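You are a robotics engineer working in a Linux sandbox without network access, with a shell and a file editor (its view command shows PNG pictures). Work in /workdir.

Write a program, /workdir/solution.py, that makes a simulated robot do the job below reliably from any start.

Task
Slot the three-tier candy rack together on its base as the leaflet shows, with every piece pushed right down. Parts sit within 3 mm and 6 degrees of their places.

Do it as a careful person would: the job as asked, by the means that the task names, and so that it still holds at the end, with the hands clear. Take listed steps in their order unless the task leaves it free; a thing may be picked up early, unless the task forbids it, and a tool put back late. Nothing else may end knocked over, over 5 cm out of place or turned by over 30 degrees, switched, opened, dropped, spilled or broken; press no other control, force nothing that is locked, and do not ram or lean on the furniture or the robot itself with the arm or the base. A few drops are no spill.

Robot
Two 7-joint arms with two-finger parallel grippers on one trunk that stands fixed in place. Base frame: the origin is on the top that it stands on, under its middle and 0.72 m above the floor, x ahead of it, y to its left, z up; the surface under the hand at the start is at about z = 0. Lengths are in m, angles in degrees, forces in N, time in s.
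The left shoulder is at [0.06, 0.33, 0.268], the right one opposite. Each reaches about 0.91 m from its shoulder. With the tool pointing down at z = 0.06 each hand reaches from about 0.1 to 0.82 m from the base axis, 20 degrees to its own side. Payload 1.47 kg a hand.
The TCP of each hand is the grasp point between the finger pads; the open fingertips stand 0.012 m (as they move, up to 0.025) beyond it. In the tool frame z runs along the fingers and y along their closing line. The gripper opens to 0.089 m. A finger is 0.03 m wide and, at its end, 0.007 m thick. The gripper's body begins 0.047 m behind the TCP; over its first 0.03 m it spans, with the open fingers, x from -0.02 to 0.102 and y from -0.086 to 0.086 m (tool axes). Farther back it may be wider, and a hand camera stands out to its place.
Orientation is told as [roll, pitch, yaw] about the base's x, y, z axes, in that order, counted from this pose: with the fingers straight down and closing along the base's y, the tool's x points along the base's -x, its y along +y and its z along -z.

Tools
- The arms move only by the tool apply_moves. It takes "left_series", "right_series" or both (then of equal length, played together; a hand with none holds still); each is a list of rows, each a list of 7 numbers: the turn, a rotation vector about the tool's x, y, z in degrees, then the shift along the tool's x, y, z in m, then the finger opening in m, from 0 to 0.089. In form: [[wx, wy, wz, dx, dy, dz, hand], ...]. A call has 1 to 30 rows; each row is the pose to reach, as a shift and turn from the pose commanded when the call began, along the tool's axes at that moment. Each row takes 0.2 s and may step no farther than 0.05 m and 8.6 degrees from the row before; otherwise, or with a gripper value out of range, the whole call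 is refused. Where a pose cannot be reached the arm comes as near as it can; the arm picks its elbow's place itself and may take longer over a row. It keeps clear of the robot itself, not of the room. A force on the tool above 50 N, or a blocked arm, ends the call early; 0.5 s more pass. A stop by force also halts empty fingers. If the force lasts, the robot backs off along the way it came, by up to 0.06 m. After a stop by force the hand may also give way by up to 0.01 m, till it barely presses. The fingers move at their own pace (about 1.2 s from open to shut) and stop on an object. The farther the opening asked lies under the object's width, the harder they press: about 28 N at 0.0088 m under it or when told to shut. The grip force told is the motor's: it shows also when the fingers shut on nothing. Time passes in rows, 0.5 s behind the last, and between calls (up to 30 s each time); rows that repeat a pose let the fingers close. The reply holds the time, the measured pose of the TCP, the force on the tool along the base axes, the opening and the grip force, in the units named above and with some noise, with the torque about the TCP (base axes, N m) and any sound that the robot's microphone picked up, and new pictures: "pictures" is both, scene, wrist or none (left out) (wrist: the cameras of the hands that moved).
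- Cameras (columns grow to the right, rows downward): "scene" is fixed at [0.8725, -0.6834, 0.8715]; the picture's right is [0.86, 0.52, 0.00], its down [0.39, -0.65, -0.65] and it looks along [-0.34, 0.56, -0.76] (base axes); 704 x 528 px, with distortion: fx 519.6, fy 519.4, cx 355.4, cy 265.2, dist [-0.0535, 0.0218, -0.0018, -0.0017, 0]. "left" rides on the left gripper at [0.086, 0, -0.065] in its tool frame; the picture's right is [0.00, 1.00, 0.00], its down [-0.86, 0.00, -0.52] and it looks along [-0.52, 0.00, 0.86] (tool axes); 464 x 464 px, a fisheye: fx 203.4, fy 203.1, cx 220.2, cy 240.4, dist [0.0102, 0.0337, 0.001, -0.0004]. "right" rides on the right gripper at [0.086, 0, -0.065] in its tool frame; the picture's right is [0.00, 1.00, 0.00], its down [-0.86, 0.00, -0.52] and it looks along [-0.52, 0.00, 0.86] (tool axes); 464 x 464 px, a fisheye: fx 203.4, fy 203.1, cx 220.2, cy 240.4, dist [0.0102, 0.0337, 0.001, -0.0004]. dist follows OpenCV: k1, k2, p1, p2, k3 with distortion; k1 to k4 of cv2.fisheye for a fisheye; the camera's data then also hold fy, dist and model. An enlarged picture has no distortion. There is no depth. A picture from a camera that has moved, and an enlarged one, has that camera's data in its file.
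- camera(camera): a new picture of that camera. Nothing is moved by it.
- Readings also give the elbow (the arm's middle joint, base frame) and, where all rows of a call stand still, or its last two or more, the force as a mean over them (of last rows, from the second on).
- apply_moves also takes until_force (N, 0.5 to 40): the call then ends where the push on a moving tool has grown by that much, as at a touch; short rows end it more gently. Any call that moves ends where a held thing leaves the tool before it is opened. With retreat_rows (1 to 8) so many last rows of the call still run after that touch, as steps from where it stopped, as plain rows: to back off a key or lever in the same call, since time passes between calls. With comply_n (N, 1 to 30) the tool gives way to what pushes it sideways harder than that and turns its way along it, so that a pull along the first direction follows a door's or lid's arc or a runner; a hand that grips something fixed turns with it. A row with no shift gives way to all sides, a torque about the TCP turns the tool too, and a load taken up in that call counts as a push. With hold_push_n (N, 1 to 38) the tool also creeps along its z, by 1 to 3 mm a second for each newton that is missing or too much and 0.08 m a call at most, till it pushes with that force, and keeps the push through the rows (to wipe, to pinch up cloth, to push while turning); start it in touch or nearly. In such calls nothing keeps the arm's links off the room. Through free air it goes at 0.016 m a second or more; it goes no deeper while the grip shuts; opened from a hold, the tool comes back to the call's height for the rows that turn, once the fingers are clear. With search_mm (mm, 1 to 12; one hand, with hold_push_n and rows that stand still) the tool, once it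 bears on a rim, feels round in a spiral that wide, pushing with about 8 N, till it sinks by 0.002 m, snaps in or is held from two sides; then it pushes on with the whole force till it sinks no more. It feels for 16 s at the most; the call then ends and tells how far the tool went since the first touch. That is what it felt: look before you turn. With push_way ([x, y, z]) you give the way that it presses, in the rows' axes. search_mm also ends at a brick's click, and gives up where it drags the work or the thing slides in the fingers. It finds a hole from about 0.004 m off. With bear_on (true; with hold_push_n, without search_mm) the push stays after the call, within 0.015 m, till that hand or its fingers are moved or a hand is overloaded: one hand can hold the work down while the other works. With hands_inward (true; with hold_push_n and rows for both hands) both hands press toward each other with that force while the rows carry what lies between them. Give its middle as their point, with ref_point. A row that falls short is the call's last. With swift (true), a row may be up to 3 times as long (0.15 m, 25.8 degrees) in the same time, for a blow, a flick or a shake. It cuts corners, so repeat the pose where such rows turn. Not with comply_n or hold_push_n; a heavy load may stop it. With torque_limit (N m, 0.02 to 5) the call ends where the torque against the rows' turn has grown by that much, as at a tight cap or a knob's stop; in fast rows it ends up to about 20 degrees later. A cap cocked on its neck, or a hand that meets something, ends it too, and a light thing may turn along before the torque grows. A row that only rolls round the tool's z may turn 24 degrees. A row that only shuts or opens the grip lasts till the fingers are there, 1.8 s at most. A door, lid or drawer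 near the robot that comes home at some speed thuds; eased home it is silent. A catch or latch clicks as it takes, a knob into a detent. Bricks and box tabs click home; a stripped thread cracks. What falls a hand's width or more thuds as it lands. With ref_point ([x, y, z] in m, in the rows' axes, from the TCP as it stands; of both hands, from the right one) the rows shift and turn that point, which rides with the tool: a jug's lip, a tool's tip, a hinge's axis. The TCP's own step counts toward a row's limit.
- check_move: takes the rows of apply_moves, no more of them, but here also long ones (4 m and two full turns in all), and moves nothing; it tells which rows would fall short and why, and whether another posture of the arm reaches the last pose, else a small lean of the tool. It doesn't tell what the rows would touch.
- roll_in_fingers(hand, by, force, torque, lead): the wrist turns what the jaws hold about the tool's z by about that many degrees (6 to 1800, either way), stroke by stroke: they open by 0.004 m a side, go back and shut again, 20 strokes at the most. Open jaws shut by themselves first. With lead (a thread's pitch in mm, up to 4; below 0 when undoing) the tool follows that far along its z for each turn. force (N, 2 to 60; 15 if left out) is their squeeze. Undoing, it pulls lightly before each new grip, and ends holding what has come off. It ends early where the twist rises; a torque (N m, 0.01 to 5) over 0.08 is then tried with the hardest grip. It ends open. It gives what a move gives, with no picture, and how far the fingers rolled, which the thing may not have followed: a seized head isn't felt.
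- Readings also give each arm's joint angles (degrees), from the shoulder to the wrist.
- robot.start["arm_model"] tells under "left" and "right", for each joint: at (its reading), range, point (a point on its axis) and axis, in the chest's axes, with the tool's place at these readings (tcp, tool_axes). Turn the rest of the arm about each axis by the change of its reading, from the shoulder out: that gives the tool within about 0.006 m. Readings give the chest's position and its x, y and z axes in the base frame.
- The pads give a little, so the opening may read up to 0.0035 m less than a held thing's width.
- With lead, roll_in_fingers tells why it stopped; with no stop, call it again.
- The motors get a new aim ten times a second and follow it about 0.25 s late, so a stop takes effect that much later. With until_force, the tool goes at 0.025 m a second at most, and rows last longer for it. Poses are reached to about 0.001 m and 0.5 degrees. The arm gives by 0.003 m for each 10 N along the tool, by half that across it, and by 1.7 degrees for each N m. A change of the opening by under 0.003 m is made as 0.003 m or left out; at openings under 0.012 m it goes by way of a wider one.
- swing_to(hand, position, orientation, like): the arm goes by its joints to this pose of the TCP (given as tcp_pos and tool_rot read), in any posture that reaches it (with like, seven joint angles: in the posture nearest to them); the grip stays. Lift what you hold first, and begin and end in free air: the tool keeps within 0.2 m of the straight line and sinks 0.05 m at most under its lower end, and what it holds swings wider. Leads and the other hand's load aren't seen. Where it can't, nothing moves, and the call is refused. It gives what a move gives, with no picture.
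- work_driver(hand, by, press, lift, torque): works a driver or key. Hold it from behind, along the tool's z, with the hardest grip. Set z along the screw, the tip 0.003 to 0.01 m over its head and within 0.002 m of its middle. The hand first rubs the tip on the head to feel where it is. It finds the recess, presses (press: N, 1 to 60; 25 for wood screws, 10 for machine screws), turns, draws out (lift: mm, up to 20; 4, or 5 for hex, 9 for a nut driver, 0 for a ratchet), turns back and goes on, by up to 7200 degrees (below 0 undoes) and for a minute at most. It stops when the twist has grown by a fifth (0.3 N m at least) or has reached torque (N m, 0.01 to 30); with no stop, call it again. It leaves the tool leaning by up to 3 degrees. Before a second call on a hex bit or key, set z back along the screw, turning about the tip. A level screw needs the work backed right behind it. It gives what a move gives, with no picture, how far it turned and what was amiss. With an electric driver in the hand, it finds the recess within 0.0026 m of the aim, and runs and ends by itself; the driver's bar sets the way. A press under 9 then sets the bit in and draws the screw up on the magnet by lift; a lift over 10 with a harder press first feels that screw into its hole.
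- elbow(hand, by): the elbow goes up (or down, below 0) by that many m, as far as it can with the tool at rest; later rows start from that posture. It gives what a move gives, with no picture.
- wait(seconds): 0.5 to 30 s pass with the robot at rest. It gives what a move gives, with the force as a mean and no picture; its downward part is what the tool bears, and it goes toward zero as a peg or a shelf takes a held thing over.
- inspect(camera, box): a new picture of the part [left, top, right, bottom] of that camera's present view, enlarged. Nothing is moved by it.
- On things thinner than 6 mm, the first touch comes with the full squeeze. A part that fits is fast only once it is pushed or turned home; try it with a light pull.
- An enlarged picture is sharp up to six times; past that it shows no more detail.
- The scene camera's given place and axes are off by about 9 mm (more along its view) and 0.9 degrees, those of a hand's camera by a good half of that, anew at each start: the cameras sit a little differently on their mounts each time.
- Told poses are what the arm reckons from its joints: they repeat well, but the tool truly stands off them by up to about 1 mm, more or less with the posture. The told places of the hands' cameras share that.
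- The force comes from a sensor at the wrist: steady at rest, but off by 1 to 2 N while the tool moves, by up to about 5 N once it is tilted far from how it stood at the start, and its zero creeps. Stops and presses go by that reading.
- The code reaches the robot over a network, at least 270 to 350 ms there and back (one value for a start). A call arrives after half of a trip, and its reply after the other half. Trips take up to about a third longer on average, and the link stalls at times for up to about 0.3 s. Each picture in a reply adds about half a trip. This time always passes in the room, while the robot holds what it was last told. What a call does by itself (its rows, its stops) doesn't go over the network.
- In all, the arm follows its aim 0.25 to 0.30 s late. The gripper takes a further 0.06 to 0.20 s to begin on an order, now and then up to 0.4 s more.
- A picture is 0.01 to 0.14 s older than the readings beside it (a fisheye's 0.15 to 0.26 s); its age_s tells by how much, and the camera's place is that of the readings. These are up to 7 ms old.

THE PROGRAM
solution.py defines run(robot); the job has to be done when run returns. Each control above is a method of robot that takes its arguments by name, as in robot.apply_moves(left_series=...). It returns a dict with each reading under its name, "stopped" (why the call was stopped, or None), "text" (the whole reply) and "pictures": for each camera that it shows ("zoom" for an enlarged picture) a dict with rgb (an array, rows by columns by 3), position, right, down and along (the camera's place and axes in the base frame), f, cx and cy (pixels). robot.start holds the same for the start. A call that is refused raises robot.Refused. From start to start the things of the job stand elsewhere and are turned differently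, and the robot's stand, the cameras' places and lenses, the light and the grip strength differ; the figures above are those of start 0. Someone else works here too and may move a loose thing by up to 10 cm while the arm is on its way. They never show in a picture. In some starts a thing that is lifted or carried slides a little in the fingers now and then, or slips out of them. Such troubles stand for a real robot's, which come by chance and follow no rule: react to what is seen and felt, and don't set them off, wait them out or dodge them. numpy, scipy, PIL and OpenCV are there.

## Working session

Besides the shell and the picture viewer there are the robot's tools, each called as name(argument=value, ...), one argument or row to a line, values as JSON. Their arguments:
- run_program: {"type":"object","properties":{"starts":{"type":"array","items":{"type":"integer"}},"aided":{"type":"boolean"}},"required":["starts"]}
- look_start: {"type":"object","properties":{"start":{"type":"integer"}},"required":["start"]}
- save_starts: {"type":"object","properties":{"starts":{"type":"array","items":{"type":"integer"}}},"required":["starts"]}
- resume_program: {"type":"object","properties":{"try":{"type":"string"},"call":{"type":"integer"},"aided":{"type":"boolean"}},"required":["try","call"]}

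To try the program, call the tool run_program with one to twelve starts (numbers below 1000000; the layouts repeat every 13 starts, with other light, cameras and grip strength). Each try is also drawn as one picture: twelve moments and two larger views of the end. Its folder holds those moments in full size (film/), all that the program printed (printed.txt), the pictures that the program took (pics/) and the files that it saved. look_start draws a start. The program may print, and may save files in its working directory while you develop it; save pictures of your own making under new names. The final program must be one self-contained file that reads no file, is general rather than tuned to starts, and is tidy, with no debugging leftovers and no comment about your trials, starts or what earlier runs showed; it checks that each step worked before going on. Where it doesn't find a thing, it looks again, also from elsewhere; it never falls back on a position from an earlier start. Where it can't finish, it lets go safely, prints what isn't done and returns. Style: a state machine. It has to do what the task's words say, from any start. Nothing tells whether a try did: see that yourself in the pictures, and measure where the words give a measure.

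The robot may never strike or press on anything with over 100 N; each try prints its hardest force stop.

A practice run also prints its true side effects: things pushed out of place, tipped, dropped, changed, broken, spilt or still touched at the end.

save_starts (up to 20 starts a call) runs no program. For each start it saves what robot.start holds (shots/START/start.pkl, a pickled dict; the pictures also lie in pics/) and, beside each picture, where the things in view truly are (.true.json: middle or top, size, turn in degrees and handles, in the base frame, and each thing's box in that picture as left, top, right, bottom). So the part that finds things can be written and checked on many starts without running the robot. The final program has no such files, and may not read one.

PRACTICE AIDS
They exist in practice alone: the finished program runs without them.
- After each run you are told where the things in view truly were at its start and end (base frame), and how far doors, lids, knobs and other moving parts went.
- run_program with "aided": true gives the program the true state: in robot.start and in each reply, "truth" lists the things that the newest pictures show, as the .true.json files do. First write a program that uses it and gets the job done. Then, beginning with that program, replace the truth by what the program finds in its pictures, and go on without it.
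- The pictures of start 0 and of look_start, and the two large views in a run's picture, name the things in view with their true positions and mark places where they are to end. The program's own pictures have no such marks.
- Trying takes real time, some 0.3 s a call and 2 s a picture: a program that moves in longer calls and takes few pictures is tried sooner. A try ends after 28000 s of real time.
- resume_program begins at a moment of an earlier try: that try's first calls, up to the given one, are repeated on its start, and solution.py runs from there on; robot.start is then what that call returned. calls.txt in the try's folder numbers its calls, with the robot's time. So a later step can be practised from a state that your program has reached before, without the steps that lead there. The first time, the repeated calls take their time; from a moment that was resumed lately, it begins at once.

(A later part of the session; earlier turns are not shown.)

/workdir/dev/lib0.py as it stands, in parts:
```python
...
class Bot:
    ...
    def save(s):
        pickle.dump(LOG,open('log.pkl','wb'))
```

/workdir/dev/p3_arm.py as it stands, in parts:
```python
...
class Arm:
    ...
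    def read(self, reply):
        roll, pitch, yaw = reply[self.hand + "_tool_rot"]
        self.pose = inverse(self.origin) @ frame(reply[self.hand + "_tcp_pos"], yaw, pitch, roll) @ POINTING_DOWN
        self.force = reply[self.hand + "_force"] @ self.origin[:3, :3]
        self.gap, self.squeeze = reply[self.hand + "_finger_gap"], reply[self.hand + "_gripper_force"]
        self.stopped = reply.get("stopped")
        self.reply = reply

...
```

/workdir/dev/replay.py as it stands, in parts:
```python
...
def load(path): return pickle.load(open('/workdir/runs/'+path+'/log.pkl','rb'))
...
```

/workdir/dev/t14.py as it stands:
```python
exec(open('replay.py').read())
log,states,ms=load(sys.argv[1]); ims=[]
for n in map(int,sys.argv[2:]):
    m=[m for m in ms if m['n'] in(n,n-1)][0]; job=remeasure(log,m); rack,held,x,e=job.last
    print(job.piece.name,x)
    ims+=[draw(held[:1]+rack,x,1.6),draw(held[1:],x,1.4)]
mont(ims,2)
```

run_program(
  starts=[0,2,4,5,6,7,9,10,11,12,13,14],
  aided=true,
)

```text
start 0: the program ran to its end; ended at 606 s after 247 calls; force stops 0; side effects: none; picture: runs/013_start0/film.png
truly, at the start (base frame, m): stepped rack side middle [0.457, -0.355, 0.083], turned 90.0 degrees; stepped rack side middle [0.405, -0.355, 0.083], turned 90.0 degrees; slotted rack shelf middle [0.656, 0.245, 0.029], turned 90.0 degrees; slotted rack shelf middle [0.486, 0.245, 0.029], turned 90.0 degrees; slotted rack shelf middle [0.571, 0.245, 0.029], turned 90.0 degrees; rack lip middle [0.665, -0.355, 0.052], turned 90.0 degrees; rack lip middle [0.613, -0.355, 0.052], turned 90.0 degrees; rack lip middle [0.561, -0.355, 0.052], turned 90.0 degrees; rack header middle [0.509, -0.355, 0.07], turned 90.0 degrees; lane divider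 middle [0.405, 0.153, 0.033], turned 180.0 degrees; lane divider middle [0.405, 0.199, 0.033], turned 180.0 degrees; lane divider middle [0.405, 0.245, 0.033], turned 180.0 degrees; lane divider middle [0.405, 0.291, 0.033], turned 180.0 degrees; lane divider middle [0.405, 0.337, 0.033], turned 180.0 degrees; candy rack leaflet middle [0.249, 0.238, 0.133], turned 90.0 degrees; candy rack base middle [0.535, -0.055, 0.022], turned 90.0 degrees
truly, at the end (base frame, m): stepped rack side middle [0.535, -0.155, 0.084], turned 180.0 degrees; stepped rack side middle [0.535, 0.045, 0.084], turned 180.0 degrees; slotted rack shelf middle [0.535, -0.055, 0.109], turned 90.0 degrees; slotted rack shelf middle [0.597, -0.055, 0.084], turned 90.0 degrees; slotted rack shelf middle [0.473, -0.055, 0.134], turned 90.0 degrees; rack lip middle [0.628, -0.055, 0.067], turned 90.0 degrees; rack lip middle [0.566, -0.055, 0.092], turned 90.0 degrees; rack lip middle [0.504, -0.055, 0.117], turned 90.0 degrees; rack header middle [0.442, -0.055, 0.16], turned 90.0 degrees; lane divider middle [0.597, -0.088, 0.097], turned 179.0 degrees; lane divider middle [0.597, -0.022, 0.097], turned 179.0 degrees; lane divider middle [0.535, -0.088, 0.122], turned 179.0 degrees; lane divider middle [0.535, -0.022, 0.122], turned 179.0 degrees; lane divider middle [0.473, -0.055, 0.147], turned 179.0 degrees; painted trim middle [0.37, 0.76, 0.189], turned -90.0 degrees; routing template middle [0.22, 0.76, 0.189], turned -90.0 degrees
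   SLIP 137 transport lip 3 349.0 [ 0.   0.  47.5  0. ] -> [ 2.7  0.2 47.6  0. ] gap 0.006
   SLIP 189 transport divider 2 471.8 [ 0.  0. 21.  0.] -> [-3.3  0.2 20.7  0. ] gap 0.006
   SLIP 204 transport divider 3 507.9 [ 0.  0. 21.  0.] -> [-2.9 -0.3 20.   0. ] gap 0.006
   SLIP 224 insert divider 4 554.7 [ 0.  0. 21.  0.] -> [-2.6  0.4 20.8  1. ] gap 0.006
The rack is assembled.

start 2: the program ran to its end; ended at 440 s after 176 calls; force stops 0; side effects: none; picture: runs/013_start2/film.png
truly, at the start (base frame, m): stepped rack side middle [0.214, -0.15, 0.083], turned 45.0 degrees; stepped rack side middle [0.177, -0.113, 0.083], turned 45.0 degrees; slotted rack shelf middle [0.779, 0.134, 0.029], turned 45.0 degrees; slotted rack shelf middle [0.658, 0.254, 0.029], turned 45.0 degrees; slotted rack shelf middle [0.718, 0.194, 0.029], turned 45.0 degrees; rack lip middle [0.361, -0.297, 0.052], turned 45.0 degrees; rack lip middle [0.324, -0.26, 0.052], turned 45.0 degrees; rack lip middle [0.287, -0.223, 0.052], turned 45.0 degrees; rack header middle [0.25, -0.187, 0.07], turned 45.0 degrees; lane divider middle [0.536, 0.246, 0.033], turned 135.0 degrees; lane divider middle [0.569, 0.279, 0.033], turned 135.0 degrees; lane divider middle [0.601, 0.311, 0.033], turned 135.0 degrees; lane divider middle [0.634, 0.344, 0.033], turned 135.0 degrees; lane divider middle [0.666, 0.376, 0.033], turned 135.0 degrees; candy rack leaflet middle [0.495, 0.484, 0.133], turned 46.0 degrees; candy rack base middle [0.481, 0.007, 0.022], turned 45.0 degrees
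truly, at the end (base frame, m): stepped rack side middle [0.41, -0.063, 0.084], turned 135.0 degrees; stepped rack side middle [0.552, 0.078, 0.084], turned 135.0 degrees; slotted rack shelf middle [0.481, 0.008, 0.109], turned 45.0 degrees; slotted rack shelf middle [0.525, -0.036, 0.084], turned 45.0 degrees; slotted rack shelf middle [0.437, 0.051, 0.134], turned 45.0 degrees; rack lip middle [0.547, -0.058, 0.067], turned 45.0 degrees; rack lip middle [0.502, -0.015, 0.092], turned 45.0 degrees; rack lip middle [0.459, 0.03, 0.117], turned 45.0 degrees; rack header middle [0.415, 0.073, 0.16], turned 45.0 degrees; lane divider middle [0.536, 0.246, 0.033], turned 136.0 degrees; lane divider middle [0.569, 0.279, 0.033], turned 135.0 degrees; lane divider middle [0.601, 0.311, 0.033], turned 135.0 degrees; lane divider middle [0.634, 0.344, 0.033], turned 135.0 degrees; lane divider middle [0.666, 0.376, 0.033], turned 135.0 degrees; candy rack leaflet middle [0.495, 0.484, 0.133], turned 46.0 degrees
   SLIP 43 transport right side 122.9 [ 0.  0. 30.  0.] -> [ 0.1  0.7 27.2  0. ] gap 0.0088
   SLIP 137 transport lip 3 351.7 [ 0.   0.  47.5  0. ] -> [ 1.7 -0.4 52.2  0. ] gap 0.006
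   TEXT 172 transport divider 1 heard: thud
   SLIP 172 transport divider 1 434.5 [ 0.  0. 21.  0.] -> [ -1.9  -0.4 213.9   0. ] gap 0.0
Stopped: the divider 1 slipped out of the fingers
Not done: divider 1, divider 2, divider 3, divider 4, divider 5

start 4: the program ran to its end; ended at 132 s after 56 calls; force stops 0; side effects: candy side2 is still touched; picture: runs/013_start4/film.png
truly, at the start (base frame, m): stepped rack side middle [0.457, -0.355, 0.083], turned 90.0 degrees; stepped rack side middle [0.405, -0.355, 0.083], turned 90.0 degrees; slotted rack shelf middle [0.656, 0.245, 0.029], turned 90.0 degrees; slotted rack shelf middle [0.486, 0.245, 0.029], turned 90.0 degrees; slotted rack shelf middle [0.571, 0.245, 0.029], turned 90.0 degrees; rack lip middle [0.665, -0.355, 0.052], turned 90.0 degrees; rack lip middle [0.613, -0.355, 0.052], turned 90.0 degrees; rack lip middle [0.561, -0.355, 0.052], turned 90.0 degrees; rack header middle [0.509, -0.355, 0.07], turned 90.0 degrees; lane divider middle [0.405, 0.153, 0.033], turned 180.0 degrees; lane divider middle [0.405, 0.199, 0.033], turned 180.0 degrees; lane divider middle [0.405, 0.245, 0.033], turned 180.0 degrees; lane divider middle [0.405, 0.291, 0.033], turned 180.0 degrees; lane divider middle [0.405, 0.337, 0.033], turned 180.0 degrees; candy rack base middle [0.535, -0.055, 0.022], turned 90.0 degrees; rack jig board middle [0.535, -0.055, 0.023], turned 90.0 degrees
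truly, at the end (base frame, m): stepped rack side middle [0.457, -0.355, 0.083], turned 90.0 degrees; stepped rack side middle [0.372, -0.548, 0.329], turned 145.0 degrees; slotted rack shelf middle [0.656, 0.245, 0.029], turned 90.0 degrees; slotted rack shelf middle [0.486, 0.245, 0.029], turned 90.0 degrees; slotted rack shelf middle [0.571, 0.245, 0.029], turned 90.0 degrees; rack lip middle [0.665, -0.355, 0.052], turned 90.0 degrees; rack lip middle [0.613, -0.355, 0.052], turned 90.0 degrees; rack lip middle [0.561, -0.355, 0.052], turned 90.0 degrees; rack header middle [0.509, -0.355, 0.07], turned 90.0 degrees; lane divider middle [0.405, 0.153, 0.033], turned 180.0 degrees; lane divider middle [0.405, 0.199, 0.033], turned 180.0 degrees; lane divider middle [0.405, 0.245, 0.033], turned 180.0 degrees; lane divider middle [0.405, 0.291, 0.033], turned 180.0 degrees; lane divider middle [0.405, 0.337, 0.033], turned 180.0 degrees; painted trim middle [0.37, 0.76, 0.189], turned -90.0 degrees; routing template middle [0.22, 0.76, 0.189], turned -90.0 degrees
left side: it stops 13 mm above its seat
left side: it stops 12 mm above its seat
left side: it stops 12 mm above its seat
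left side: it stops 12 mm above its seat
left side: it stops 12 mm above its seat
Stopped: the left side would not go into place
Not done: left side, right side, shelf 1, shelf 2, shelf 3, lip 1, lip 2, lip 3, header, divider 1, divider 2, divider 3, divider 4, divider 5

start 5: the program ran to its end; ended at 619 s after 254 calls; force stops 0; side effects: none; picture: runs/013_start5/film.png
truly, at the start (base frame, m): stepped rack side middle [0.214, -0.15, 0.083], turned 45.0 degrees; stepped rack side middle [0.177, -0.113, 0.083], turned 45.0 degrees; slotted rack shelf middle [0.779, 0.134, 0.029], turned 45.0 degrees; slotted rack shelf middle [0.658, 0.254, 0.029], turned 45.0 degrees; slotted rack shelf middle [0.718, 0.194, 0.029], turned 45.0 degrees; rack lip middle [0.361, -0.297, 0.052], turned 45.0 degrees; rack lip middle [0.324, -0.26, 0.052], turned 45.0 degrees; rack lip middle [0.287, -0.223, 0.052], turned 45.0 degrees; rack header middle [0.25, -0.187, 0.07], turned 45.0 degrees; lane divider middle [0.536, 0.246, 0.033], turned 135.0 degrees; lane divider middle [0.569, 0.279, 0.033], turned 135.0 degrees; lane divider middle [0.601, 0.311, 0.033], turned 135.0 degrees; lane divider middle [0.634, 0.344, 0.033], turned 135.0 degrees; lane divider middle [0.666, 0.376, 0.033], turned 135.0 degrees; candy rack base middle [0.481, 0.007, 0.022], turned 45.0 degrees; rack jig board middle [0.481, 0.007, 0.023], turned 45.0 degrees
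truly, at the end (base frame, m): stepped rack side middle [0.41, -0.064, 0.084], turned 135.0 degrees; stepped rack side middle [0.552, 0.078, 0.084], turned 135.0 degrees; slotted rack shelf middle [0.481, 0.007, 0.109], turned 45.0 degrees; slotted rack shelf middle [0.525, -0.037, 0.084], turned 45.0 degrees; slotted rack shelf middle [0.438, 0.051, 0.134], turned 45.0 degrees; rack lip middle [0.546, -0.059, 0.067], turned 45.0 degrees; rack lip middle [0.503, -0.015, 0.092], turned 45.0 degrees; rack lip middle [0.459, 0.029, 0.117], turned 45.0 degrees; rack header middle [0.416, 0.073, 0.16], turned 45.0 degrees; lane divider middle [0.502, -0.06, 0.097], turned 134.0 degrees; lane divider middle [0.549, -0.013, 0.097], turned 135.0 degrees; lane divider middle [0.458, -0.016, 0.122], turned 135.0 degrees; lane divider middle [0.505, 0.031, 0.122], turned 134.0 degrees; lane divider middle [0.438, 0.051, 0.147], turned 134.0 degrees; candy rack leaflet middle [0.523, 0.469, 0.133], turned 47.0 degrees
   SLIP 43 align right side 118.9 [ 0.  0. 30.  0.] -> [-0.2 -0.1 32.1  3. ] gap 0.0088
   SLIP 45 align right side 122.5 [-0.2 -0.1 32.1  3. ] -> [-0.4  0.  32.2  0. ] gap 0.0088
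   SLIP 79 insert shelf 2 204.9 [17.9 -0.  20.9  0. ] -> [18.1 -0.5 18.3  0. ] gap 0.0549
   SLIP 170 transport divider 1 427.3 [ 0.  0. 21.  0.] -> [-2.1 -0.3 17.3  0. ] gap 0.006
divider 1: it stops 6 mm above its seat
   SLIP 192 transport divider 2 477.1 [ 0.  0. 21.  0.] -> [-1.1  0.2 17.3  0. ] gap 0.006
   SLIP 209 transport divider 3 516.5 [ 0.  0. 21.  0.] -> [-2.4 -0.1 17.7  0. ] gap 0.006
   SLIP 211 align divider 3 521.9 [-2.4 -0.1 17.7  0. ] -> [-2.  -0.1 17.   4. ] gap 0.006
   SLIP 213 align divider 3 526.2 [-2.  -0.1 17.   4. ] -> [-1.5  0.1 17.3  1. ] gap 0.006
   SLIP 226 transport divider 4 558.0 [ 0.  0. 21.  0.] -> [-2.1 -0.2 17.6  0. ] gap 0.006
   SLIP 228 align divider 4 563.3 [-2.1 -0.2 17.6  0. ] -> [-1.4  0.4 17.6  3. ] gap 0.006
   SLIP 243 transport divider 5 597.9 [ 0.  0. 21.  0.] -> [-1.5  0.  17.9  0. ] gap 0.006
The rack is assembled.

start 6: the program ran to its end; ended at 86 s after 30 calls; force stops 0; side effects: none; picture: runs/013_start6/film.png
truly, at the start (base frame, m): stepped rack side middle [0.214, -0.15, 0.083], turned 45.0 degrees; stepped rack side middle [0.177, -0.113, 0.083], turned 45.0 degrees; slotted rack shelf middle [0.779, 0.134, 0.029], turned 45.0 degrees; slotted rack shelf middle [0.658, 0.254, 0.029], turned 45.0 degrees; slotted rack shelf middle [0.718, 0.194, 0.029], turned 45.0 degrees; rack lip middle [0.361, -0.297, 0.052], turned 45.0 degrees; rack lip middle [0.324, -0.26, 0.052], turned 45.0 degrees; rack lip middle [0.287, -0.223, 0.052], turned 45.0 degrees; rack header middle [0.25, -0.187, 0.07], turned 45.0 degrees; lane divider middle [0.536, 0.246, 0.033], turned 135.0 degrees; lane divider middle [0.569, 0.279, 0.033], turned 135.0 degrees; lane divider middle [0.601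, 0.311, 0.033], turned 135.0 degrees; lane divider middle [0.634, 0.344, 0.033], turned 135.0 degrees; lane divider middle [0.666, 0.376, 0.033], turned 135.0 degrees; candy rack base middle [0.481, 0.007, 0.022], turned 45.0 degrees; rack jig board middle [0.481, 0.007, 0.023], turned 45.0 degrees
truly, at the end (base frame, m): stepped rack side middle [0.214, -0.15, 0.083], turned 45.0 degrees; stepped rack side middle [0.589, 0.047, 0.036], turned 124.0 degrees; slotted rack shelf middle [0.779, 0.134, 0.029], turned 45.0 degrees; slotted rack shelf middle [0.658, 0.254, 0.029], turned 45.0 degrees; slotted rack shelf middle [0.718, 0.194, 0.029], turned 45.0 degrees; rack lip middle [0.361, -0.297, 0.052], turned 45.0 degrees; rack lip middle [0.324, -0.26, 0.052], turned 45.0 degrees; rack lip middle [0.287, -0.223, 0.052], turned 45.0 degrees; rack header middle [0.25, -0.187, 0.07], turned 45.0 degrees; lane divider middle [0.536, 0.246, 0.033], turned 135.0 degrees; lane divider middle [0.569, 0.279, 0.033], turned 135.0 degrees; lane divider middle [0.601, 0.311, 0.033], turned 135.0 degrees; lane divider middle [0.634, 0.344, 0.033], turned 135.0 degrees; lane divider middle [0.666, 0.376, 0.033], turned 135.0 degrees; candy rack leaflet middle [0.493, 0.499, 0.133], turned 34.0 degrees
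   TEXT 26 transport left side heard: thud
   SLIP 26 transport left side 79.1 [ 0.  0. 30.  0.] -> [-48.3   5.  238.8  88. ] gap 0.0
Stopped: the left side slipped out of the fingers
Not done: left side, right side, shelf 1, shelf 2, shelf 3, lip 1, lip 2, lip 3, header, divider 1, divider 2, divider 3, divider 4, divider 5

start 7: the program ran to its end; ended at 601 s after 242 calls; force stops 0; side effects: none; picture: runs/013_start7/film.png
truly, at the start (base frame, m): stepped rack side middle [0.214, -0.15, 0.083], turned 45.0 degrees; stepped rack side middle [0.177, -0.113, 0.083], turned 45.0 degrees; slotted rack shelf middle [0.779, 0.134, 0.029], turned 45.0 degrees; slotted rack shelf middle [0.658, 0.254, 0.029], turned 45.0 degrees; slotted rack shelf middle [0.718, 0.194, 0.029], turned 45.0 degrees; rack lip middle [0.361, -0.297, 0.052], turned 45.0 degrees; rack lip middle [0.324, -0.26, 0.052], turned 45.0 degrees; rack lip middle [0.287, -0.223, 0.052], turned 45.0 degrees; rack header middle [0.25, -0.187, 0.07], turned 45.0 degrees; lane divider middle [0.536, 0.246, 0.033], turned 135.0 degrees; lane divider middle [0.569, 0.279, 0.033], turned 135.0 degrees; lane divider middle [0.601, 0.311, 0.033], turned 135.0 degrees; lane divider middle [0.634, 0.344, 0.033], turned 135.0 degrees; lane divider middle [0.666, 0.376, 0.033], turned 135.0 degrees; candy rack base middle [0.481, 0.007, 0.022], turned 45.0 degrees; candy rack leaflet middle [0.473, 0.504, 0.133], turned 43.0 degrees
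truly, at the end (base frame, m): stepped rack side middle [0.41, -0.064, 0.084], turned 135.0 degrees; stepped rack side middle [0.552, 0.078, 0.084], turned 135.0 degrees; slotted rack shelf middle [0.481, 0.007, 0.109], turned 45.0 degrees; slotted rack shelf middle [0.525, -0.037, 0.084], turned 45.0 degrees; slotted rack shelf middle [0.438, 0.051, 0.134], turned 45.0 degrees; rack lip middle [0.547, -0.059, 0.067], turned 45.0 degrees; rack lip middle [0.503, -0.015, 0.092], turned 45.0 degrees; rack lip middle [0.459, 0.029, 0.117], turned 45.0 degrees; rack header middle [0.415, 0.072, 0.16], turned 45.0 degrees; lane divider middle [0.502, -0.06, 0.097], turned 135.0 degrees; lane divider middle [0.549, -0.013, 0.097], turned 135.0 degrees; lane divider middle [0.458, -0.016, 0.122], turned 135.0 degrees; lane divider middle [0.505, 0.03, 0.122], turned 135.0 degrees; lane divider middle [0.438, 0.051, 0.147], turned 135.0 degrees; candy rack leaflet middle [0.473, 0.504, 0.133], turned 43.0 degrees
   SLIP 102 transport lip 1 264.9 [ 0.   0.  47.5  0. ] -> [ 0.3  0.4 57.3  0. ] gap 0.0059
   SLIP 205 insert divider 3 517.2 [ 0.  0. 21.  0.] -> [-2.7 -0.9 20.3  1. ] gap 0.0059
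The rack is assembled.

start 9: the program ran to its end; ended at 155 s after 65 calls; force stops 0; side effects: none; picture: runs/013_start9/film.png
truly, at the start (base frame, m): stepped rack side middle [0.214, -0.15, 0.083], turned 45.0 degrees; stepped rack side middle [0.177, -0.113, 0.083], turned 45.0 degrees; slotted rack shelf middle [0.779, 0.132, 0.029], turned 45.0 degrees; slotted rack shelf middle [0.659, 0.253, 0.029], turned 45.0 degrees; slotted rack shelf middle [0.719, 0.193, 0.029], turned 45.0 degrees; rack lip middle [0.361, -0.297, 0.052], turned 45.0 degrees; rack lip middle [0.324, -0.261, 0.052], turned 45.0 degrees; rack lip middle [0.287, -0.224, 0.052], turned 45.0 degrees; rack header middle [0.251, -0.187, 0.07], turned 45.0 degrees; lane divider middle [0.537, 0.245, 0.033], turned 135.0 degrees; lane divider middle [0.57, 0.278, 0.033], turned 135.0 degrees; lane divider middle [0.603, 0.31, 0.033], turned 135.0 degrees; lane divider middle [0.636, 0.342, 0.033], turned 135.0 degrees; lane divider middle [0.665, 0.37, 0.036], turned 137.0 degrees; candy rack base middle [0.481, 0.006, 0.022], turned 45.0 degrees; rack jig board middle [0.482, 0.006, 0.023], turned 45.0 degrees
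truly, at the end (base frame, m): stepped rack side middle [0.411, -0.064, 0.084], turned 135.0 degrees; stepped rack side middle [0.552, 0.077, 0.084], turned 135.0 degrees; slotted rack shelf middle [0.779, 0.132, 0.029], turned 45.0 degrees; slotted rack shelf middle [0.651, 0.227, 0.03], turned 37.0 degrees; slotted rack shelf middle [0.72, 0.192, 0.029], turned 44.0 degrees; rack lip middle [0.361, -0.297, 0.052], turned 45.0 degrees; rack lip middle [0.324, -0.261, 0.052], turned 45.0 degrees; rack lip middle [0.287, -0.224, 0.052], turned 45.0 degrees; rack header middle [0.251, -0.187, 0.07], turned 45.0 degrees; lane divider middle [0.537, 0.245, 0.033], turned 135.0 degrees; lane divider middle [0.57, 0.278, 0.033], turned 135.0 degrees; lane divider middle [0.603, 0.31, 0.033], turned 135.0 degrees; lane divider middle [0.636, 0.342, 0.033], turned 135.0 degrees; lane divider middle [0.664, 0.37, 0.035], turned 134.0 degrees; candy rack leaflet middle [0.757, 0.45, 0.247], turned -131.0 degrees
   MOVED 53 find shelf 1 137.1 slotted rack shelf to jig [-42.1 292.2   0. ] 87 0 by 10
   MOVED 53 find shelf 1 137.1 candy rack leaflet to jig [-88.8 504.3 230. ] -94 37 by 39
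   MOVED 54 find shelf 1 138.8 slotted rack shelf to jig [-35.8 287.2   0. ] 81 0 by 8
   MOVED 54 find shelf 1 138.8 candy rack leaflet to jig [-87.4 498.7 226. ] -86 36 by 7
shelf 1: not seen
shelf 1: not seen
shelf 1: not seen
shelf 1: not seen
shelf 1: not seen
Stopped: the shelf 1 would not go into place
Not done: shelf 1, shelf 2, shelf 3, lip 1, lip 2, lip 3, header, divider 1, divider 2, divider 3, divider 4, divider 5

start 10: the program ran to its end; ended at 567 s after 239 calls; force stops 0; side effects: none; picture: runs/013_start10/film.png
truly, at the start (base frame, m): stepped rack side middle [0.457, -0.355, 0.083], turned 90.0 degrees; stepped rack side middle [0.405, -0.355, 0.083], turned 90.0 degrees; slotted rack shelf middle [0.656, 0.245, 0.029], turned 90.0 degrees; slotted rack shelf middle [0.486, 0.245, 0.029], turned 90.0 degrees; slotted rack shelf middle [0.571, 0.245, 0.029], turned 90.0 degrees; rack lip middle [0.665, -0.355, 0.052], turned 90.0 degrees; rack lip middle [0.613, -0.355, 0.052], turned 90.0 degrees; rack lip middle [0.561, -0.355, 0.052], turned 90.0 degrees; rack header middle [0.509, -0.355, 0.07], turned 90.0 degrees; lane divider middle [0.405, 0.153, 0.033], turned 180.0 degrees; lane divider middle [0.405, 0.199, 0.033], turned 180.0 degrees; lane divider middle [0.405, 0.245, 0.033], turned 180.0 degrees; lane divider middle [0.405, 0.291, 0.033], turned 180.0 degrees; lane divider middle [0.405, 0.337, 0.033], turned 180.0 degrees; candy rack leaflet middle [0.244, 0.24, 0.133], turned 91.0 degrees; candy rack base middle [0.535, -0.055, 0.022], turned 90.0 degrees
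truly, at the end (base frame, m): stepped rack side middle [0.535, -0.155, 0.084], turned 180.0 degrees; stepped rack side middle [0.535, 0.045, 0.084], turned 180.0 degrees; slotted rack shelf middle [0.535, -0.055, 0.109], turned 90.0 degrees; slotted rack shelf middle [0.597, -0.055, 0.084], turned 90.0 degrees; slotted rack shelf middle [0.473, -0.055, 0.134], turned 90.0 degrees; rack lip middle [0.628, -0.056, 0.067], turned 90.0 degrees; rack lip middle [0.566, -0.055, 0.092], turned 90.0 degrees; rack lip middle [0.504, -0.055, 0.117], turned 90.0 degrees; rack header middle [0.442, -0.055, 0.16], turned 90.0 degrees; lane divider middle [0.597, -0.088, 0.097], turned 180.0 degrees; lane divider middle [0.597, -0.022, 0.097], turned 179.0 degrees; lane divider middle [0.536, -0.088, 0.122], turned 180.0 degrees; lane divider middle [0.536, -0.022, 0.122], turned 180.0 degrees; lane divider middle [0.474, -0.056, 0.147], turned 180.0 degrees; painted trim middle [0.37, 0.76, 0.189], turned -90.0 degrees; routing template middle [0.22, 0.76, 0.189], turned -90.0 degrees
   SLIP 168 transport divider 1 408.1 [ 0.  0. 21.  0.] -> [-3.1  0.5 21.1  0. ] gap 0.006
   SLIP 183 transport divider 2 442.5 [ 0.  0. 21.  0.] -> [-4.4 -0.2 20.9  0. ] gap 0.006
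   SLIP 213 transport divider 4 511.5 [ 0.  0. 21.  0.] -> [-2.8  0.1 20.8  0. ] gap 0.006
   SLIP 228 transport divider 5 547.4 [ 0.  0. 21.  0.] -> [-3.6  0.1 21.7  0. ] gap 0.006
The rack is assembled.

start 11: the program ran to its end; ended at 157 s after 60 calls; force stops 0; side effects: none; picture: runs/013_start11/film.png
truly, at the start (base frame, m): stepped rack side middle [0.214, -0.15, 0.083], turned 45.0 degrees; stepped rack side middle [0.177, -0.113, 0.083], turned 45.0 degrees; slotted rack shelf middle [0.779, 0.134, 0.029], turned 45.0 degrees; slotted rack shelf middle [0.658, 0.254, 0.029], turned 45.0 degrees; slotted rack shelf middle [0.718, 0.194, 0.029], turned 45.0 degrees; rack lip middle [0.361, -0.297, 0.052], turned 45.0 degrees; rack lip middle [0.324, -0.26, 0.052], turned 45.0 degrees; rack lip middle [0.287, -0.223, 0.052], turned 45.0 degrees; rack header middle [0.25, -0.187, 0.07], turned 45.0 degrees; lane divider middle [0.536, 0.246, 0.033], turned 135.0 degrees; lane divider middle [0.569, 0.279, 0.033], turned 135.0 degrees; lane divider middle [0.601, 0.311, 0.033], turned 135.0 degrees; lane divider middle [0.634, 0.344, 0.033], turned 135.0 degrees; lane divider middle [0.666, 0.376, 0.033], turned 135.0 degrees; candy rack base middle [0.481, 0.007, 0.022], turned 45.0 degrees; rack jig board middle [0.481, 0.007, 0.023], turned 45.0 degrees
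truly, at the end (base frame, m): stepped rack side middle [0.41, -0.064, 0.084], turned 135.0 degrees; stepped rack side middle [0.552, 0.078, 0.084], turned 135.0 degrees; slotted rack shelf middle [0.779, 0.134, 0.029], turned 45.0 degrees; slotted rack shelf middle [0.658, 0.254, 0.029], turned 45.0 degrees; slotted rack shelf middle [0.718, 0.194, 0.029], turned 45.0 degrees; rack lip middle [0.361, -0.297, 0.052], turned 45.0 degrees; rack lip middle [0.324, -0.26, 0.052], turned 45.0 degrees; rack lip middle [0.287, -0.223, 0.052], turned 45.0 degrees; rack header middle [0.25, -0.187, 0.07], turned 45.0 degrees; lane divider middle [0.536, 0.246, 0.033], turned 135.0 degrees; lane divider middle [0.569, 0.279, 0.033], turned 135.0 degrees; lane divider middle [0.601, 0.311, 0.033], turned 135.0 degrees; lane divider middle [0.634, 0.344, 0.033], turned 135.0 degrees; lane divider middle [0.666, 0.376, 0.033], turned 135.0 degrees; candy rack leaflet middle [0.482, 0.501, 0.133], turned 35.0 degrees
   TEXT 56 transport shelf 1 heard: thud
   SLIP 56 transport shelf 1 150.3 [0.  0.  9.5 0. ] -> [  0.   -0.7 165.8   0. ] gap 0.0405
Stopped: the shelf 1 slipped out of the fingers
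Not done: shelf 1, shelf 2, shelf 3, lip 1, lip 2, lip 3, header, divider 1, divider 2, divider 3, divider 4, divider 5

start 12: the program ran to its end; ended at 582 s after 241 calls; force stops 0; side effects: none; picture: runs/013_start12/film.png
truly, at the start (base frame, m): stepped rack side middle [0.457, -0.355, 0.083], turned 90.0 degrees; stepped rack side middle [0.405, -0.355, 0.083], turned 90.0 degrees; slotted rack shelf middle [0.656, 0.245, 0.029], turned 90.0 degrees; slotted rack shelf middle [0.486, 0.245, 0.029], turned 90.0 degrees; slotted rack shelf middle [0.571, 0.245, 0.029], turned 90.0 degrees; rack lip middle [0.665, -0.355, 0.052], turned 90.0 degrees; rack lip middle [0.613, -0.355, 0.052], turned 90.0 degrees; rack lip middle [0.561, -0.355, 0.052], turned 90.0 degrees; rack header middle [0.509, -0.355, 0.07], turned 90.0 degrees; lane divider middle [0.405, 0.153, 0.033], turned 180.0 degrees; lane divider middle [0.405, 0.199, 0.033], turned 180.0 degrees; lane divider middle [0.405, 0.245, 0.033], turned 180.0 degrees; lane divider middle [0.405, 0.291, 0.033], turned 180.0 degrees; lane divider middle [0.405, 0.337, 0.033], turned 180.0 degrees; candy rack leaflet middle [0.241, 0.255, 0.133], turned 90.0 degrees; candy rack base middle [0.535, -0.055, 0.022], turned 90.0 degrees
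truly, at the end (base frame, m): stepped rack side middle [0.535, -0.155, 0.084], turned 180.0 degrees; stepped rack side middle [0.535, 0.045, 0.084], turned 180.0 degrees; slotted rack shelf middle [0.535, -0.055, 0.109], turned 90.0 degrees; slotted rack shelf middle [0.597, -0.055, 0.084], turned 90.0 degrees; slotted rack shelf middle [0.473, -0.056, 0.134], turned 90.0 degrees; rack lip middle [0.628, -0.055, 0.067], turned 90.0 degrees; rack lip middle [0.566, -0.055, 0.092], turned 90.0 degrees; rack lip middle [0.504, -0.055, 0.117], turned 90.0 degrees; rack header middle [0.442, -0.055, 0.16], turned 90.0 degrees; lane divider middle [0.597, -0.088, 0.097], turned 180.0 degrees; lane divider middle [0.597, -0.022, 0.097], turned 180.0 degrees; lane divider middle [0.535, -0.088, 0.122], turned 180.0 degrees; lane divider middle [0.535, -0.022, 0.122], turned 180.0 degrees; lane divider middle [0.473, -0.056, 0.147], turned 180.0 degrees; painted trim middle [0.37, 0.76, 0.189], turned -90.0 degrees; routing template middle [0.22, 0.76, 0.189], turned -90.0 degrees
   SLIP 108 insert lip 1 269.5 [ 0.   0.  47.5  0. ] -> [ 0.9 -0.2 44.9  0. ] gap 0.0061
   SLIP 217 insert divider 4 529.3 [ 0.  0. 21.  0.] -> [-2.8  0.1 20.7  0. ] gap 0.0061
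   SLIP 230 align divider 5 562.2 [ 0.  0. 21.  0.] -> [-3.1  0.4 20.7  2. ] gap 0.0061
The rack is assembled.

start 13: the program ran to its end; ended at 446 s after 181 calls; force stops 0; side effects: candy fin1 is still touched; picture: runs/013_start13/film.png
truly, at the start (base frame, m): stepped rack side middle [0.457, -0.355, 0.083], turned 90.0 degrees; stepped rack side middle [0.405, -0.355, 0.083], turned 90.0 degrees; slotted rack shelf middle [0.656, 0.245, 0.029], turned 90.0 degrees; slotted rack shelf middle [0.486, 0.245, 0.029], turned 90.0 degrees; slotted rack shelf middle [0.571, 0.245, 0.029], turned 90.0 degrees; rack lip middle [0.665, -0.355, 0.052], turned 90.0 degrees; rack lip middle [0.613, -0.355, 0.052], turned 90.0 degrees; rack lip middle [0.561, -0.355, 0.052], turned 90.0 degrees; rack header middle [0.509, -0.355, 0.07], turned 90.0 degrees; lane divider middle [0.405, 0.153, 0.033], turned 180.0 degrees; lane divider middle [0.405, 0.199, 0.033], turned 180.0 degrees; lane divider middle [0.405, 0.245, 0.033], turned 180.0 degrees; lane divider middle [0.405, 0.291, 0.033], turned 180.0 degrees; lane divider middle [0.405, 0.337, 0.033], turned 180.0 degrees; candy rack leaflet middle [0.249, 0.238, 0.133], turned 90.0 degrees; candy rack base middle [0.535, -0.055, 0.022], turned 90.0 degrees
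truly, at the end (base frame, m): stepped rack side middle [0.534, -0.155, 0.084], turned 180.0 degrees; stepped rack side middle [0.534, 0.045, 0.084], turned 180.0 degrees; slotted rack shelf middle [0.534, -0.055, 0.109], turned 90.0 degrees; slotted rack shelf middle [0.596, -0.055, 0.084], turned 90.0 degrees; slotted rack shelf middle [0.472, -0.055, 0.134], turned 90.0 degrees; rack lip middle [0.627, -0.056, 0.067], turned 90.0 degrees; rack lip middle [0.565, -0.055, 0.092], turned 90.0 degrees; rack lip middle [0.503, -0.055, 0.117], turned 90.0 degrees; rack header middle [0.441, -0.055, 0.16], turned 90.0 degrees; lane divider middle [0.373, 0.547, 0.338], turned -145.0 degrees; lane divider middle [0.405, 0.199, 0.033], turned 180.0 degrees; lane divider middle [0.405, 0.245, 0.033], turned 180.0 degrees; lane divider middle [0.405, 0.291, 0.033], turned 180.0 degrees; lane divider middle [0.405, 0.337, 0.033], turned 180.0 degrees; painted trim middle [0.37, 0.76, 0.189], turned -90.0 degrees; routing template middle [0.22, 0.76, 0.189], turned -90.0 degrees
   SLIP 87 transport shelf 3 223.4 [0.  0.  9.5 0. ] -> [-0.3  0.1 14.7  0. ] gap 0.0548
   SLIP 137 align lip 3 345.8 [ 0.   0.  47.5  0. ] -> [ 0.9  0.3 50.4  0. ] gap 0.006
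   SLIP 172 align divider 1 428.9 [ 0.  0. 21.  0.] -> [ 0.   0.1 21.2  5. ] gap 0.006
Stopped: the left arm cannot follow its path
Not done: divider 1, divider 2, divider 3, divider 4, divider 5

start 14: the program ran to its end; ended at 582 s after 241 calls; force stops 0; side effects: none; picture: runs/013_start14/film.png
truly, at the start (base frame, m): stepped rack side middle [0.214, -0.15, 0.083], turned 45.0 degrees; stepped rack side middle [0.177, -0.113, 0.083], turned 45.0 degrees; slotted rack shelf middle [0.779, 0.134, 0.029], turned 45.0 degrees; slotted rack shelf middle [0.658, 0.254, 0.029], turned 45.0 degrees; slotted rack shelf middle [0.718, 0.194, 0.029], turned 45.0 degrees; rack lip middle [0.361, -0.297, 0.052], turned 45.0 degrees; rack lip middle [0.324, -0.26, 0.052], turned 45.0 degrees; rack lip middle [0.287, -0.223, 0.052], turned 45.0 degrees; rack header middle [0.25, -0.187, 0.07], turned 45.0 degrees; lane divider middle [0.536, 0.246, 0.033], turned 135.0 degrees; lane divider middle [0.569, 0.279, 0.033], turned 135.0 degrees; lane divider middle [0.601, 0.311, 0.033], turned 135.0 degrees; lane divider middle [0.634, 0.344, 0.033], turned 135.0 degrees; lane divider middle [0.666, 0.376, 0.033], turned 135.0 degrees; candy rack base middle [0.481, 0.007, 0.022], turned 45.0 degrees; rack jig board middle [0.481, 0.007, 0.023], turned 45.0 degrees
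truly, at the end (base frame, m): stepped rack side middle [0.41, -0.064, 0.084], turned 135.0 degrees; stepped rack side middle [0.552, 0.078, 0.084], turned 135.0 degrees; slotted rack shelf middle [0.481, 0.007, 0.109], turned 45.0 degrees; slotted rack shelf middle [0.525, -0.037, 0.084], turned 45.0 degrees; slotted rack shelf middle [0.437, 0.05, 0.134], turned 45.0 degrees; rack lip middle [0.547, -0.059, 0.067], turned 45.0 degrees; rack lip middle [0.503, -0.015, 0.092], turned 45.0 degrees; rack lip middle [0.459, 0.029, 0.117], turned 45.0 degrees; rack header middle [0.416, 0.073, 0.16], turned 45.0 degrees; lane divider middle [0.501, -0.061, 0.097], turned 135.0 degrees; lane divider middle [0.548, -0.014, 0.097], turned 135.0 degrees; lane divider middle [0.458, -0.017, 0.122], turned 135.0 degrees; lane divider middle [0.504, 0.03, 0.122], turned 135.0 degrees; lane divider middle [0.437, 0.05, 0.147], turned 135.0 degrees; candy rack leaflet middle [0.534, 0.482, 0.133], turned 48.0 degrees
The rack is assembled.
```

```bash
cd /workdir
grep -v "choose" runs/013_start4/notes.txt | cut -c1-190 | head -24; echo; tail -8 runs/013_start13/notes.txt | cut -c1-220; tail -4 runs/013_start13/calls.txt | cut -c1-300; echo; tail -7 runs/013_start6/notes.txt | cut -c1-200;  tail -7 runs/013_start11/notes.txt | cut -c1-200; tail -7 runs/013_start2/notes.txt | cut -c1-200
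```

```text
1 survey  0  cpu 3.0
1 calibrate  26.9 right mount [0.18, -4.82, -6.57, -0.53, 0.13, -0.41] jig err [0.62, 0.04, -0.97, -0.02, -0.13, -0.06] cpu 1.7
9 calibrate  51.6 left mount [2.78, -10.76, 1.14, 0.29, 0.44, -0.3] jig err [0.17, -0.73, -0.44, -0.03, -0.09, -0.06] cpu 1.8
      match base [ 2.6 -2.6  3.7 -0.1  0.1  0.2] err [0.2 0.4 0.4 0.  0.1 0. ] sup 0.87 slots 0.79 seen 0.99
      match base [ 2.5 -2.   3.3 -0.1  0.2  0.2] err [0.2 0.5 0.5 0.1 0.1 0. ] sup 0.48 slots 0.32 seen 0.95
      match base [-1.9  5.6 -5.4  0.7 -0.3 -0.2] err [0.2 0.5 0.5 0.1 0.1 0. ] sup 0.42 slots 0.21 seen 1.00
17 register  58.0  cpu 0.4
      match side [ 0.6  0.5  0.3  0.1 -0.  -0.1] err [0.4 0.5 0.4 0.3 0.3 0.2] sup 0.67 slots 0.00 seen 0.43
20 find left side 62.7 r [-129.5 -300.6   -0.7] -90.1 grip [0] cpu 0.1
      match side [-0.1 -0.4  0.3  0.  -0.1  0.1] err [0.2 0.2 0.2 0.1 0.1 0.1] sup 0.82 slots 0.00 seen 0.42
22 approach left side 65.1 r [-129.9 -300.5   -0.4] -90.1 grip [0] cpu 0.1
23 grasp left side 70.6 at [-129.8 -400.6   -0.1   -0.    -0.1  -90. ] F [-1.9  0.7  3.3] true-est [-0.1  0.6 -0.9] tilt 0 cpu 0.0
      measure 26 slip [-6.5 -0.2  4.1  0.6  0.2  0.5] drift [ 0.8 -1.3  0.7 -0.2 -0.1  0.1] err [0.2 0.1 0.2 0.1 0.1 0.1] sup 0.53/298 0.63/574 rack 0.94
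25 transport left side 76.5 at [ -5.5   1.8 157.1   0.6  -0.3  -0.8] F [-0.1 -0.3 -1.4] true-est [ 5.9 -2.2  5. ] tilt 0 cpu 0.8
      measure 28 slip [-4.1 -0.2  1.9  0.7  0.7  0.8] drift [ 0.8 -0.3  0.   0.1 -0.1  0.1] err [0.2 0.1 0.2 0.1 0.1 0.1] sup 0.47/289 0.50/562 rack 0.94
      measure 30 slip [-4.  -0.   2.   0.8  0.6  0.7] drift [ 1.   0.1 -0.1  0.1 -0.1  0.1] err [0.2 0.1 0.2 0.1 0.1 0.1] sup 0.55/291 0.47/565 rack 0.98
27 align left side 84.6 at [ 0.1 -0.3 24.  -0.1  0.1  0.3] F [-0.1  0.1 -1.3] true-est [ 2.8 -0.8  1. ] tilt 1 cpu 1.8
31 insert left side 91.1 at [ 1.3  0.3 22.8 -0.1 -0.5  0.2] F [-0.3  0.7 -1.2] true-est [ 3.2 -0.4  1.2] tilt 1 cpu 0.0
      measure 35 slip [-4.  -0.2  2.3  0.6  0.5  0.5] drift [ 1.   0.   0.1  0.1 -0.1  0.1] err [0.2 0.1 0.2 0.1 0.1 0.1] sup 0.57/295 0.49/567 rack 0.94
34 align left side 93.2 at [-0.   0.3 23.6 -0.1  0.3  0.4] F [-0.   0.  -0.9] true-est [ 2.8 -0.4  1.4] tilt 1 cpu 0.9
36 insert left side 99.8 at [ 0.7  0.5 21.8 -0.1 -0.3 -0.1] F [ 0.3 -0.1 -1.4] true-est [ 3.6 -0.6  2.2] tilt 1 cpu 0.0
      measure 40 slip [-4.  -0.2  2.1  0.6  0.7  0.8] drift [ 0.9 -0.1  0.2  0.1 -0.1  0.1] err [0.2 0.1 0.2 0.1 0.1 0.1] sup 0.45/294 0.55/568 rack 0.97
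39 align left side 101.9 at [ 0.7  0.1 24.  -0.2 -0.5 -0.4] F [ 0.2 -0.1 -1.1] true-est [ 3.7 -0.3  2.1] tilt 1 cpu 0.9
41 insert left side 108.6 at [ 0.9  0.3 22.5  0.  -0.5 -0.1] F [ 0.4 -0.2 -1.1] true-est [ 3.6 -0.3  1.6] tilt 1 cpu 0.0

   SLIP 172 align divider 1 428.9 [ 0.  0. 21.  0.] -> [ 0.   0.1 21.2  5. ] gap 0.006
      measure 173 slip [ -1.2   0.8 -10.5   0.1  -5.2  -0. ] drift [ 0.3 -0.5  1.2 -0.1 -0.1 -0. ] err [1.  0.1 0.5 0.4 2.5 0.3] sup 0.66/83 0.56/18 rack 0.83
      measure 175 slip [ 0.1  0.7 -7.9 -0.1 -2.8  0.3] drift [-0.1 -0.6  0.9 -0.1  0.1 -0. ] err [0.3 0.1 0.5 0.4 0.9 0.3] sup 0.78/84 0.61/36 rack 0.78
      measure 177 slip [-0.8  0.8 -8.2 -0.1 -1.4  0.1] drift [ 0.1 -0.5  1.  -0.  -0.3  0. ] err [0.5 0.1 0.3 0.4 1.1 0.3] sup 0.78/84 0.69/16 rack 0.77
172 align divider 1 436.5 at [ 1.6  0.1 21.9 -0.1 -1.5  0. ] F [1.2 0.1 3.8] true-est [ 0.6  0.2 -7.9] tilt 4 cpu 3.7
178 insert divider 1 439.9 at [ 2.8 -0.1 22.  -0.2 -1.3  0.2] F [-0.5  2.1  9.3] true-est [ 0.4  0.3 -8. ] tilt 3 cpu 0.0
179 give_up divider 1 439.9  cpu 0.0
179 finish divider 1 445.5  cpu 0.1
178 439.9 s apply_moves
179 442.1 s apply_moves
180 445.5 s swing_to
181 445.8 s inspect

23 approach left side 67.7 r [-129.3 -300.2   -1. ] -90.0 grip [1] cpu 0.1
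24 grasp left side 73.3 at [-129.2 -400.    -0.6    0.1   -0.   -89.8] F [-0.1 -0.4  0.1] true-est [-1.2  0.4 -0.4] tilt 0 cpu 0.0
   TEXT 26 transport left side heard: thud
   SLIP 26 transport left side 79.1 [ 0.  0. 30.  0.] -> [-48.3   5.  238.8  88. ] gap 0.0
26 transport left side 80.4 at [ -0.5  -0.2 161.2   0.1   0.2  -0.1] F [-0.1 -0.1 -0.3] true-est [  48.     5.  -209.2] tilt 88 cpu 0.0
28 give_up left side 80.4  cpu 0.0
28 finish left side 85.3  cpu 0.1
53 approach shelf 1 141.9 l [-49.2 299.8   4.2] 90.0 grip [0] cpu 0.5
54 grasp shelf 1 147.7 at [299.6 110.4 -54.6  -0.   -0.    0.1] F [-0.4  0.4  0.5] true-est [0.4 0.1 0.1] tilt 0 cpu 0.0
   TEXT 56 transport shelf 1 heard: thud
   SLIP 56 transport shelf 1 150.3 [0.  0.  9.5 0. ] -> [  0.   -0.7 165.8   0. ] gap 0.0405
56 transport shelf 1 151.6 at [299.7 111.1 102.9   0.1   0.1   0.1] F [-0.4  0.1  0.1] true-est [   0.3    0.8 -157.4] tilt 0 cpu 0.0
58 give_up shelf 1 151.6  cpu 0.0
58 finish shelf 1 156.6  cpu 0.0
169 approach divider 1 426.0 l [-128.   208.1   -5. ] 0.2 grip [0] cpu 0.2
170 grasp divider 1 431.7 at [-190.2  241.3  -63.9    0.    -0.1    0. ] F [-0.2 -0.1 -0.1] true-est [-2.3  0.  -0.1] tilt 0 cpu 0.0
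   TEXT 172 transport divider 1 heard: thud
   SLIP 172 transport divider 1 434.5 [ 0.  0. 21.  0.] -> [ -1.9  -0.4 213.9   0. ] gap 0.0
172 transport divider 1 435.8 at [-190.5  240.6  129.1    0.    -0.1    0. ] F [ 0.1 -0.1 -0.2] true-est [  -2.1    0.7 -193.1] tilt 0 cpu 0.0
174 give_up divider 1 435.8  cpu 0.0
174 finish divider 1 439.3  cpu 0.0
```

```bash
cd /workdir/dev; cat > t15.py <<'E'
exec(open('replay.py').read())
for r,n in (('013_start6',26),('013_start11',56),('013_start2',172)):
    log,states,ms=load(r)
    print(r,log[n][3]['text'][:900]); print(len(log[n][2][[k for k in log[n][2] if 'series' in k][0]]),'rows; before',log[n-1][3]['clock'],[log[n-1][3][h+'_tcp_pos'] for h in('left','right')])
E
python t15.py
```

```text
013_start6 clock: 79.1
left_tcp_pos: [0.373, 0.5474, 0.3566]
left_tool_rot: [-0.1, 0.0, -145.0]
left_force: [-0.5, -0.1, 0.3]
left_moment: [0.01, -0.08, 0.01]
left_finger_gap: 0.0248
left_gripper_force: 0.0
left_joint angles: [-34.2, -18.6, -0.4, 114.6, -0.3, 84.0, 0.4]
left_elbow: [0.024, 0.306, 0.563]
right_tcp_pos: [0.552, 0.0778, 0.2749]
right_tool_rot: [-0.1, 0.1, -45.2]
right_force: [-0.3, 0.1, -0.4]
right_moment: [-0.03, -0.04, -0.02]
right_finger_gap: 0.0
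right_gripper_force: 22.9
right_joint angles: [49.6, 37.2, -17.5, 58.4, 10.5, 85.8, -100.1]
right_elbow: [0.2131, -0.1749, 0.4712]
right joints allow a turn about the tool's z of: [290.0, -80.0]
chest position: [0.0001, 0.0001, 0.2679]
chest axes: [[1.0, 0.0, 0.0], [0.0, 1.0, 0.0], [0.0, 0.0, 1.0]]
heard: thud
stopped in row 24 (right hand): the held thing left the tool; the commanded pose is now the measured one
25 rows; before 73.3 [[0.3729, 0.5472, 0.3566], [0.1774, -0.1123, 0.1126]]
013_start11 clock: 150.3
left_tcp_pos: [0.6583, 0.2537, 0.1948]
left_tool_rot: [0.1, 0.0, -134.9]
left_force: [0.0, 0.4, 0.1]
left_moment: [-0.05, 0.01, 0.0]
left_finger_gap: 0.0405
left_gripper_force: 0.1
left_joint angles: [7.6, 27.4, -0.4, 85.6, 0.3, 66.9, 52.2]
left_elbow: [0.2399, 0.3059, 0.504]
right_tcp_pos: [0.372, -0.5478, 0.361]
right_tool_rot: [0.1, 0.2, 145.1]
right_force: [-0.5, 0.1, -0.1]
right_moment: [-0.01, -0.08, -0.01]
right_finger_gap: 0.0217
right_gripper_force: 0.0
right_joint angles: [-34.6, -18.8, -0.2, 114.2, -0.2, 84.5, 0.1]
right_elbow: [0.023, -0.3051, 0.5621]
left joints allow a turn about the tool's z of: [240.0, -130.0]
chest position: [0.0001, 0.0001, 0.2681]
chest axes: [[1.0, 0.0, 0.0], [0.0, 1.0, 0.0], [0.0, 0.0, 1.0]]
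heard: thud
stopped in row 9 (left hand): the held thing left the tool; the commanded pose is now the measured one
21 rows; before 147.7 [[0.6588, 0.2529, 0.0377], [0.372, -0.5478, 0.361]]
013_start2 clock: 434.5
left_tcp_pos: [0.5371, 0.2449, 0.2469]
left_tool_rot: [0.1, 0.1, 135.0]
left_force: [-0.3, -0.1, -0.2]
left_moment: [0.01, -0.03, 0.01]
left_finger_gap: 0.0
left_gripper_force: 18.0
left_joint angles: [2.5, 2.2, 7.7, 111.3, -0.2, 66.5, -34.7]
left_elbow: [0.123, 0.3201, 0.5591]
right_tcp_pos: [0.3711, -0.5482, 0.3577]
right_tool_rot: [0.0, -0.1, 145.1]
right_force: [-0.3, 0.2, -0.3]
right_moment: [-0.03, -0.05, -0.01]
right_finger_gap: 0.018
right_gripper_force: 0.1
right_joint angles: [-34.7, -18.7, -0.3, 114.6, -0.1, 84.2, 0.0]
right_elbow: [0.0239, -0.3051, 0.5621]
left joints allow a turn about the tool's z of: [140.0, -210.0]
chest position: [0.0, -0.0001, 0.2681]
chest axes: [[1.0, 0.0, 0.0], [0.0, 1.0, 0.0], [0.0, 0.0, 1.0]]
heard: thud
stopped in row 10 (left hand): the held thing left the tool; the commanded pose is now the measured one
23 rows; before 431.7 [[0.5376, 0.2449, 0.0537], [0.3711, -0.5482, 0.3577]]
```

```bash
cd /workdir/dev; python t14.py 013_start4 28; cp /tmp/m.png /tmp/m1.png; python t14.py 013_start13 171 173; cp /tmp/m.png /tmp/m2.png; grep -B6 "SLIP 172" ../runs/013_start13/notes.txt | cut -c1-200; python - <<'E'
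from PIL import Image
a=Image.open('/tmp/m1.png'); b=Image.open('/tmp/m2.png'); W=Image.new('RGB',(a.width,a.height+b.height)); W.paste(a,(0,0)); W.paste(b,(0,a.height)); W.resize((W.width*4//5,W.height*4//5),Image.LANCZOS).save('/tmp/m.png')
E
```

```text
left side [-4.08 -0.15  1.93  0.67  0.67  0.79  0.8  -0.28  0.02  0.09 -0.11  0.06]
divider 1 [-7.46  0.83 -3.84 -0.04 -5.32  0.01 -0.11  0.02  1.33  0.02  0.02  0.03]
divider 1 [ -1.2    0.76 -10.49   0.1   -5.17  -0.04   0.33  -0.47   1.22  -0.11  -0.07  -0.01]
163 find divider 1 410.2 l [-128.8  208.2   -5. ] 0.1 grip [0] cpu 0.1
      match divider [-1.1 -1.   0.1  0.  -0.   0.1] err [0.5 0.1 0.5 0.2 0.2 0.3] sup 0.92 slots 0.00 seen 0.37
167 approach divider 1 412.7 l [-129.9  207.2   -4.9] 0.2 grip [0] cpu 0.1
168 grasp divider 1 418.2 at [-191.8  240.7  -64.2   -0.1    0.2   -0. ] F [0.3 0.  0.1] true-est [-0.2  0.6  0.2] tilt 0 cpu 0.0
      measure 171 slip [-7.5  0.8 -3.8 -0.  -5.3  0. ] drift [-0.1  0.   1.3  0.   0.   0. ] err [1.8 0.1 0.7 0.5 3.9 0.3] sup 0.68/77 0.71/7 rack 0.78
170 transport divider 1 423.8 at [-25.9  11.6 163.8  -0.2   5.5  -0.1] F [ 0.3  0.1 -0.2] true-est [ 8.1  0.7 -2.7] tilt 0 cpu 1.0
   SLIP 172 align divider 1 428.9 [ 0.  0. 21.  0.] -> [ 0.   0.1 21.2  5. ] gap 0.006
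```

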